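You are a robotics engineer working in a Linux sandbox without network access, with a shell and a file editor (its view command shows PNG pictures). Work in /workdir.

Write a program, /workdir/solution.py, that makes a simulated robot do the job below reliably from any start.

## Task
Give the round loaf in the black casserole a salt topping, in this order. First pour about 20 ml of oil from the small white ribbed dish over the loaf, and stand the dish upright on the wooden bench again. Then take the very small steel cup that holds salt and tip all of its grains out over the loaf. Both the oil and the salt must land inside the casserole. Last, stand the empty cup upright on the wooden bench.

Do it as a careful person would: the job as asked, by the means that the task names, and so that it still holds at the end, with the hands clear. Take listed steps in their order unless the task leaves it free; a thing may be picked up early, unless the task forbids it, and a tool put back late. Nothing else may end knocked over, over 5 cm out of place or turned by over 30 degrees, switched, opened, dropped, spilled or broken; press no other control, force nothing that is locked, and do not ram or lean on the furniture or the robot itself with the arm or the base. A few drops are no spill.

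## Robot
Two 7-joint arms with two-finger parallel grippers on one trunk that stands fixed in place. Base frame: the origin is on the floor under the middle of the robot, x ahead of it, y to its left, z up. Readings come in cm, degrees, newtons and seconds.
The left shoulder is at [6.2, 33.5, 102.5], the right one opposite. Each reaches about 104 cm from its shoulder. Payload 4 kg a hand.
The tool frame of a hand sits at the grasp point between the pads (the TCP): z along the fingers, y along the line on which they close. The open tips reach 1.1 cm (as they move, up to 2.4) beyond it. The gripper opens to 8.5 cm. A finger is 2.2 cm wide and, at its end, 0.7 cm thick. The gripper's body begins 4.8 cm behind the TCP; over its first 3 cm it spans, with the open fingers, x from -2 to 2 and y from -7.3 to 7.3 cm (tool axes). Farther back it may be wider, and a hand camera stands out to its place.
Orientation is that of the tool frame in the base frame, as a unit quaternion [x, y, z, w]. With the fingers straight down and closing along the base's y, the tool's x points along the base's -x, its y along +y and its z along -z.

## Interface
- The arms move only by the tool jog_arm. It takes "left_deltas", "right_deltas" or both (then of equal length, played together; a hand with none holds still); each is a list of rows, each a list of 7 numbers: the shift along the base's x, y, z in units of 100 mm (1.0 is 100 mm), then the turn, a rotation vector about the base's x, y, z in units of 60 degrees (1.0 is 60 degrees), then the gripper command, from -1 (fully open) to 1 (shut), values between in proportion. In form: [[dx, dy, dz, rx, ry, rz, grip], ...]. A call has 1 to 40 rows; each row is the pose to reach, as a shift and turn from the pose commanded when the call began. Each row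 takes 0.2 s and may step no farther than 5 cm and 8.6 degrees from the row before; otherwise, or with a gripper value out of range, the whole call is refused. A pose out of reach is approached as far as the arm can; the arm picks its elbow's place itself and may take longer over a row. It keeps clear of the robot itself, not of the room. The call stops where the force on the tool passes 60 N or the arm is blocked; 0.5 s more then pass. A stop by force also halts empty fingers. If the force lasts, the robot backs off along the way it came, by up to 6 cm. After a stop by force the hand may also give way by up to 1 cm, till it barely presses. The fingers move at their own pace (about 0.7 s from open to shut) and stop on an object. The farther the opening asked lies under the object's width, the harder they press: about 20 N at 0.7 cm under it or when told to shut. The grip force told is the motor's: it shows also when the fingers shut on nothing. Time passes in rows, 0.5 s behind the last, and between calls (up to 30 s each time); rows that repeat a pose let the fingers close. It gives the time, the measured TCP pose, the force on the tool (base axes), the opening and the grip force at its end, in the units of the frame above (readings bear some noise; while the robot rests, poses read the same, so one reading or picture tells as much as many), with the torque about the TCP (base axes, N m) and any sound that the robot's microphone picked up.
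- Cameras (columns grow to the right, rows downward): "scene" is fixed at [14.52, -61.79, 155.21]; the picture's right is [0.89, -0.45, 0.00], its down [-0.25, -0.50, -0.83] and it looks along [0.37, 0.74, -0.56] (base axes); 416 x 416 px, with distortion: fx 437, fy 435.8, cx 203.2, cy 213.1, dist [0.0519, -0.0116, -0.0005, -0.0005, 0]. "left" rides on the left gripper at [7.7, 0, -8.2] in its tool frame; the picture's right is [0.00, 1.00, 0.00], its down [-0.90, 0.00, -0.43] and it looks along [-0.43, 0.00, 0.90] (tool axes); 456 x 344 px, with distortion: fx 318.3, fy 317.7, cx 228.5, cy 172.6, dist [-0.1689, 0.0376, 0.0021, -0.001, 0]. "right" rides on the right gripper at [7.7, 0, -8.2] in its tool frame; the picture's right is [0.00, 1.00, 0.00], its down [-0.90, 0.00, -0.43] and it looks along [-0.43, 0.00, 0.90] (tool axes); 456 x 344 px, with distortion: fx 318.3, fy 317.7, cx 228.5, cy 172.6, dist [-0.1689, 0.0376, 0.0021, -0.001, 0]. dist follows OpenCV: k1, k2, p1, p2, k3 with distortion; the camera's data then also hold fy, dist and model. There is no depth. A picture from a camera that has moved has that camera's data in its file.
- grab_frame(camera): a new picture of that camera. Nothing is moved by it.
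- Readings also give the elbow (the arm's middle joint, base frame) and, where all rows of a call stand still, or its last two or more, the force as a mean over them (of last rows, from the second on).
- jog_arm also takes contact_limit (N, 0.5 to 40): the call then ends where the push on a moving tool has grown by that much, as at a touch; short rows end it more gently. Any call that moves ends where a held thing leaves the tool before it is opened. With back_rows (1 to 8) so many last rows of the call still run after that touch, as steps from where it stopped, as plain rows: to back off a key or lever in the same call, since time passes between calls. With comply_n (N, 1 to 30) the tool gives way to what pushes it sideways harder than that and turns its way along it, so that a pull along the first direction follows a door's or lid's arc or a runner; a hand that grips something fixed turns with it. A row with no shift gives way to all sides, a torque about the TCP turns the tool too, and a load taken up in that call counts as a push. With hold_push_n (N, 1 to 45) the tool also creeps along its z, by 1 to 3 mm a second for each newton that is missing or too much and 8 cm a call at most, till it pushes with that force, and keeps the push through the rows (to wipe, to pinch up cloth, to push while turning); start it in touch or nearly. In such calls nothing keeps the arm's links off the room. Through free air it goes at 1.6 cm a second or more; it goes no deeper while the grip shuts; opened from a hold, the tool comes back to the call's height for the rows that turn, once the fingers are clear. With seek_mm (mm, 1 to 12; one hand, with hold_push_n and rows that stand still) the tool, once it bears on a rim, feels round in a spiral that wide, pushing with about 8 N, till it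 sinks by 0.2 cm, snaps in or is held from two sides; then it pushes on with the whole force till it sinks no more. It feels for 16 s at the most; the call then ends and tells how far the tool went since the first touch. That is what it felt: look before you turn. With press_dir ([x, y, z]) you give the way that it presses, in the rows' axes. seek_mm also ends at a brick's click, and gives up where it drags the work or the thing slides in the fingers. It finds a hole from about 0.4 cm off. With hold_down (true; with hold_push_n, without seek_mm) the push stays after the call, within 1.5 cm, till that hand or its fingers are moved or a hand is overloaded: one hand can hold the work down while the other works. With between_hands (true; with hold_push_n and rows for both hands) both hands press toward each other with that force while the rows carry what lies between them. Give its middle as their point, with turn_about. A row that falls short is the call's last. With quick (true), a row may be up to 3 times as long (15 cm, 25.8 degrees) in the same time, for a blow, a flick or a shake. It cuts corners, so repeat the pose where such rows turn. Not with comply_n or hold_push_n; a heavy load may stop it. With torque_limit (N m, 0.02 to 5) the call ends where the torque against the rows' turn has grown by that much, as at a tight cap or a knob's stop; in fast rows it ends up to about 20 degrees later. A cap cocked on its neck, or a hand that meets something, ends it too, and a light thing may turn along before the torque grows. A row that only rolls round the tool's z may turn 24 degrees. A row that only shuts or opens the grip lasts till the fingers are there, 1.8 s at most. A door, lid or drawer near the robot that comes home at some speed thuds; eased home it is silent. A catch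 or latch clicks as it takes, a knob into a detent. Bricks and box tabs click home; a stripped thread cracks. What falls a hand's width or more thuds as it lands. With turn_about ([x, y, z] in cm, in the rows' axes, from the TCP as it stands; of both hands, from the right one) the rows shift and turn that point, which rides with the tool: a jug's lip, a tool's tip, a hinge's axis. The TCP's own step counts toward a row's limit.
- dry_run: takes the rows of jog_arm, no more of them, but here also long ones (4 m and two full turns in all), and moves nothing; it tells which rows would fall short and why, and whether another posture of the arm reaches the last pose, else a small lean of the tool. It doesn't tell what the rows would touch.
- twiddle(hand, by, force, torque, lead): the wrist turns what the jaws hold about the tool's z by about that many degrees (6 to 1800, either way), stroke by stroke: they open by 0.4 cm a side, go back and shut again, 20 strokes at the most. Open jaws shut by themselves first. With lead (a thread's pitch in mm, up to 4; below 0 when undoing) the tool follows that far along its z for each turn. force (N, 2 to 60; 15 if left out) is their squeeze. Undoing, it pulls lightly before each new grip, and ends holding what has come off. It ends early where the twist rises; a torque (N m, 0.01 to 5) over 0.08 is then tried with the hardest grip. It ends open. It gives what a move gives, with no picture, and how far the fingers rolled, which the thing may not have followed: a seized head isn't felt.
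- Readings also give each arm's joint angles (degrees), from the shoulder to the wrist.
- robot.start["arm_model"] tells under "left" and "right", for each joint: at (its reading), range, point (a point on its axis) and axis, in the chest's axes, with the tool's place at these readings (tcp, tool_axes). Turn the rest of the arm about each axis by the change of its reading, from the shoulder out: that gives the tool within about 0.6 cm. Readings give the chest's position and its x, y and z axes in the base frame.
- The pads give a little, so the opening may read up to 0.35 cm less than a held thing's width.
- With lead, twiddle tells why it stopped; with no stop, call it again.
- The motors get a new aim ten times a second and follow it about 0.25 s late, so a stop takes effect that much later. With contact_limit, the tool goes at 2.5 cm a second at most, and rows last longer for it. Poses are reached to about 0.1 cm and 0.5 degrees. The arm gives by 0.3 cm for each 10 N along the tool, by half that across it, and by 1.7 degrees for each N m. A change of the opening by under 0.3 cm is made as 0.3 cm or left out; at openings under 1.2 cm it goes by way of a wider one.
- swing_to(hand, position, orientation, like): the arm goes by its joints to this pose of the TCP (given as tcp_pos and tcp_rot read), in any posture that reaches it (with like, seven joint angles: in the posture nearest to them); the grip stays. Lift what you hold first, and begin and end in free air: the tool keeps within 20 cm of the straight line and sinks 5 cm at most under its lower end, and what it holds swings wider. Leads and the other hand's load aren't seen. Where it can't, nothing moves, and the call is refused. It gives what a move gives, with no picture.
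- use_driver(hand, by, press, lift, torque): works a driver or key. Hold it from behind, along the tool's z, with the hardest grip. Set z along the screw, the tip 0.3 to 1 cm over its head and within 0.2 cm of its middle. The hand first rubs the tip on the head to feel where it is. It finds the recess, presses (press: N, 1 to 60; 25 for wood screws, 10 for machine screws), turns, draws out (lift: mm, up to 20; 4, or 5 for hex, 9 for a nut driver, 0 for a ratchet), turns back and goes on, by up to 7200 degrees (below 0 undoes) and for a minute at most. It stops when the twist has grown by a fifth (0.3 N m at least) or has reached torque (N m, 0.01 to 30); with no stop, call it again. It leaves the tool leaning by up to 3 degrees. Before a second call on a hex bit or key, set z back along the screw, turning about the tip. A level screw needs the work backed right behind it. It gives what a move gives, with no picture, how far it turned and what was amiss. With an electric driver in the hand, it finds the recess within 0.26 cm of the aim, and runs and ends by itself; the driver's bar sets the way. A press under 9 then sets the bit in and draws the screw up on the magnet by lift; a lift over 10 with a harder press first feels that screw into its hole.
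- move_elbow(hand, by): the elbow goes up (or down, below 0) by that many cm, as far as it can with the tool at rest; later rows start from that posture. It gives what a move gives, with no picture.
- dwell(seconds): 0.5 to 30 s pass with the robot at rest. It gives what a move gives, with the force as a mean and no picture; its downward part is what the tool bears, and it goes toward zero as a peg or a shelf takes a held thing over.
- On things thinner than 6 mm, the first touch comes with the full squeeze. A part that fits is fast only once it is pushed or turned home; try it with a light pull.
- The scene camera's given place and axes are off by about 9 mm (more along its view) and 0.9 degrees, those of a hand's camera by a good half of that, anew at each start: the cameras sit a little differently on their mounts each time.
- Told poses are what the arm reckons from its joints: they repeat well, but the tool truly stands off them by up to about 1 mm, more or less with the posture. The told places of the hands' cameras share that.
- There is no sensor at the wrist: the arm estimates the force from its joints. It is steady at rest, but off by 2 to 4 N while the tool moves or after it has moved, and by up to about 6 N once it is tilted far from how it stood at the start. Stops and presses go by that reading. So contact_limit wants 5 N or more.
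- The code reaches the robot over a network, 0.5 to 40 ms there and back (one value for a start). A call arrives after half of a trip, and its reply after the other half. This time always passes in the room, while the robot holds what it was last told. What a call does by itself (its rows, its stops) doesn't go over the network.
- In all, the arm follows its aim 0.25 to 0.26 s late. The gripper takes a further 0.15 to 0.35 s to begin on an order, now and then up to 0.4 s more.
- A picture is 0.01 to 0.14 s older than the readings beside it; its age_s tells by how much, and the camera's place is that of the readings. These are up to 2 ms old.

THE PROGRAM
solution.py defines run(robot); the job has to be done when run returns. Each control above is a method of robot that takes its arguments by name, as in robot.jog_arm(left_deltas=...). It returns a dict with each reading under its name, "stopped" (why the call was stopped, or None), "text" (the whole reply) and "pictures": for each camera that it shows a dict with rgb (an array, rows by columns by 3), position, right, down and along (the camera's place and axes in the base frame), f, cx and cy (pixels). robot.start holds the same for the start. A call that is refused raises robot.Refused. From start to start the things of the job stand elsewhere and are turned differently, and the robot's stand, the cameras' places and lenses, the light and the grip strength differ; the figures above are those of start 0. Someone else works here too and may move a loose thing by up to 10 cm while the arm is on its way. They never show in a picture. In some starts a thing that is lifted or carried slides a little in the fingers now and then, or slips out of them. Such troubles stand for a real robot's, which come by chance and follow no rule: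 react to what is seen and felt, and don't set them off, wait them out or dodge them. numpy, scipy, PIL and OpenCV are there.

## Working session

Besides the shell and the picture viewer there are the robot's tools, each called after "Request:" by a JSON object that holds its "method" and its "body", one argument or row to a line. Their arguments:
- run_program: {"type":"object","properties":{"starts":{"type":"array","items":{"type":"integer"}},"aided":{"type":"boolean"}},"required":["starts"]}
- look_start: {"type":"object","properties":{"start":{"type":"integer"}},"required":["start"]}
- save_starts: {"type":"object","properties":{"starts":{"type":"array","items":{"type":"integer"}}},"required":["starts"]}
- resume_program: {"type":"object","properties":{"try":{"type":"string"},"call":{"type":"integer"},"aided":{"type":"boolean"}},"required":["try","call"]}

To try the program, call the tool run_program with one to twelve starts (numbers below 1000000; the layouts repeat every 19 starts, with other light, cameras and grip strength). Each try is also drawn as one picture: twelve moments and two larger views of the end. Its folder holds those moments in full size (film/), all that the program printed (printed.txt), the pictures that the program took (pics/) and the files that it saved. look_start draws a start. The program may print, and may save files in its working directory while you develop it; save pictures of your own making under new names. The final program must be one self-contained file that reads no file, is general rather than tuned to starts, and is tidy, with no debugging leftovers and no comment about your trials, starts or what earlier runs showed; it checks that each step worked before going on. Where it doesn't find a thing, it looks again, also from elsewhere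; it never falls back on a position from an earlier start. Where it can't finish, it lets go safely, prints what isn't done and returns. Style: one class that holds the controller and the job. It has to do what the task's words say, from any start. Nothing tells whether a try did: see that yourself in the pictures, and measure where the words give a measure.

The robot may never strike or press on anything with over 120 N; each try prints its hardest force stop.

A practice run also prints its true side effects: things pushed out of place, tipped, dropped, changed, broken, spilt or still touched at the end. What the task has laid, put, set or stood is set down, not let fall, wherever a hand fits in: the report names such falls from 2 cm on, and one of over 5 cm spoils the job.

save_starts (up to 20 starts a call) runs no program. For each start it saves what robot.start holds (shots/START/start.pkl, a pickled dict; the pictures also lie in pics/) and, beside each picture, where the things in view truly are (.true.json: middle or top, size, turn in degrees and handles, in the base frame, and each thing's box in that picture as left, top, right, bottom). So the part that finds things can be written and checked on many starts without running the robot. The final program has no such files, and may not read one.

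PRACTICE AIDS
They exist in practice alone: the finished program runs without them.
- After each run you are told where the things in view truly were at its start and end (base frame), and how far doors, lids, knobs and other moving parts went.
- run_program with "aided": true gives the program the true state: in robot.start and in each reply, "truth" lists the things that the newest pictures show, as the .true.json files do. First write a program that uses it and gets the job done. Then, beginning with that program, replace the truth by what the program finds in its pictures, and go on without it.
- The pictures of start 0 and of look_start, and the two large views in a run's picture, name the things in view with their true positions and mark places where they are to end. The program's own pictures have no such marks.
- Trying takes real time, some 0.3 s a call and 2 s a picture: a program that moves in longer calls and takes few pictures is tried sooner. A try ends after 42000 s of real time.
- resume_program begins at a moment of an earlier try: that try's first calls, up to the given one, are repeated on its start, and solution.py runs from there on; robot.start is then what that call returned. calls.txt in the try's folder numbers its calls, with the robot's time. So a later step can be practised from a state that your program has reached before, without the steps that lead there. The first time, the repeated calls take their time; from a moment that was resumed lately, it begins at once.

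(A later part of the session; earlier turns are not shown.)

View /workdir/dev/v.png

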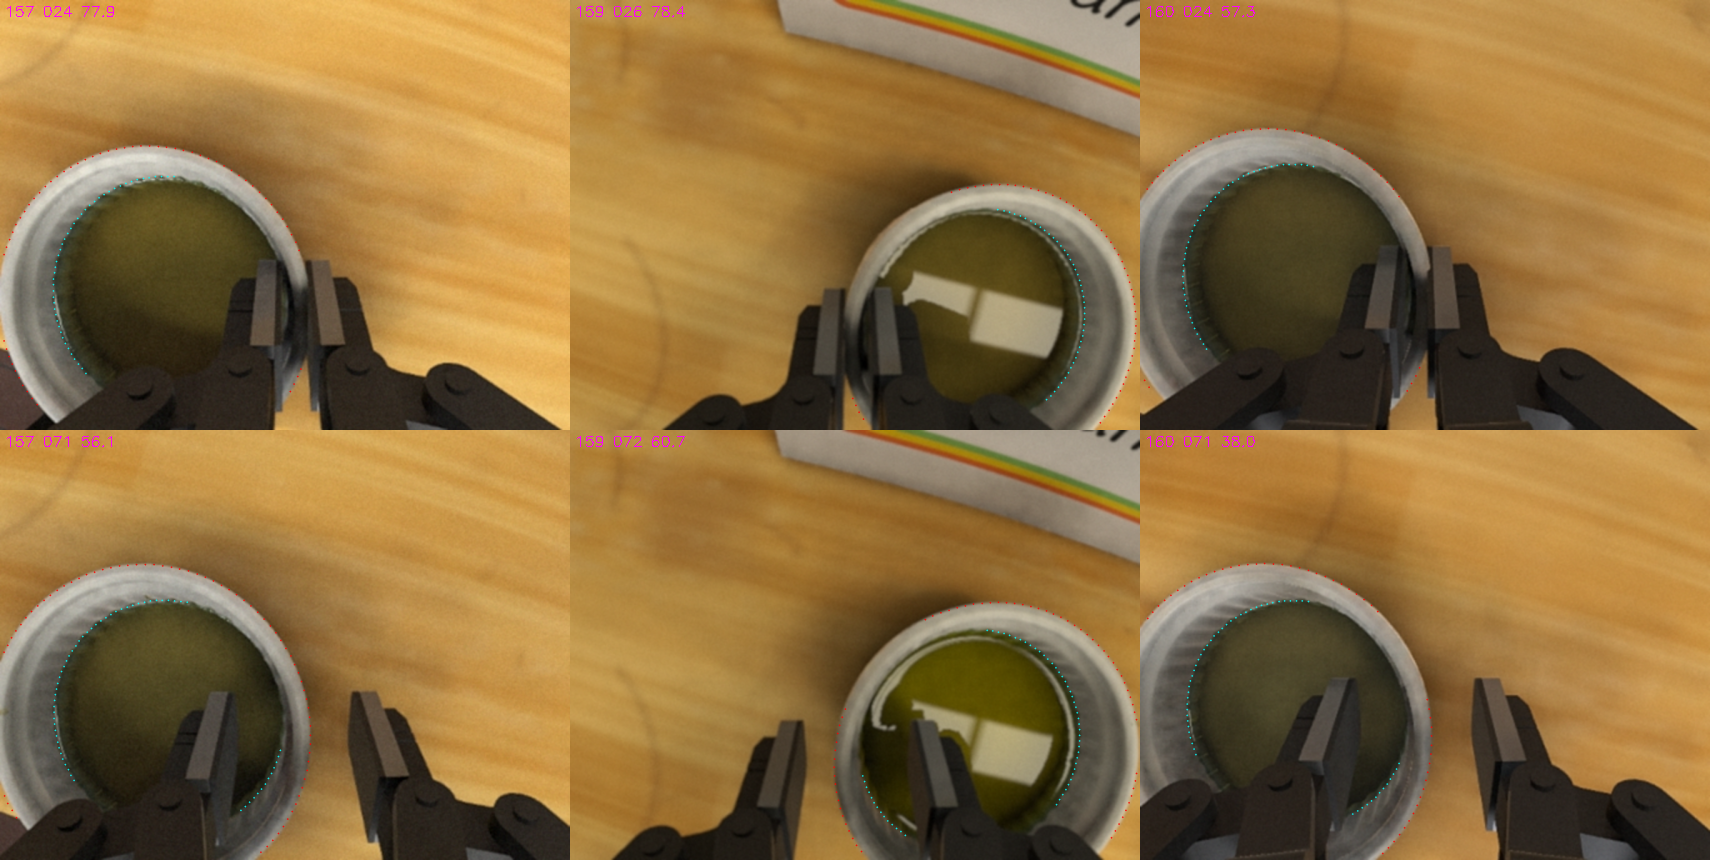

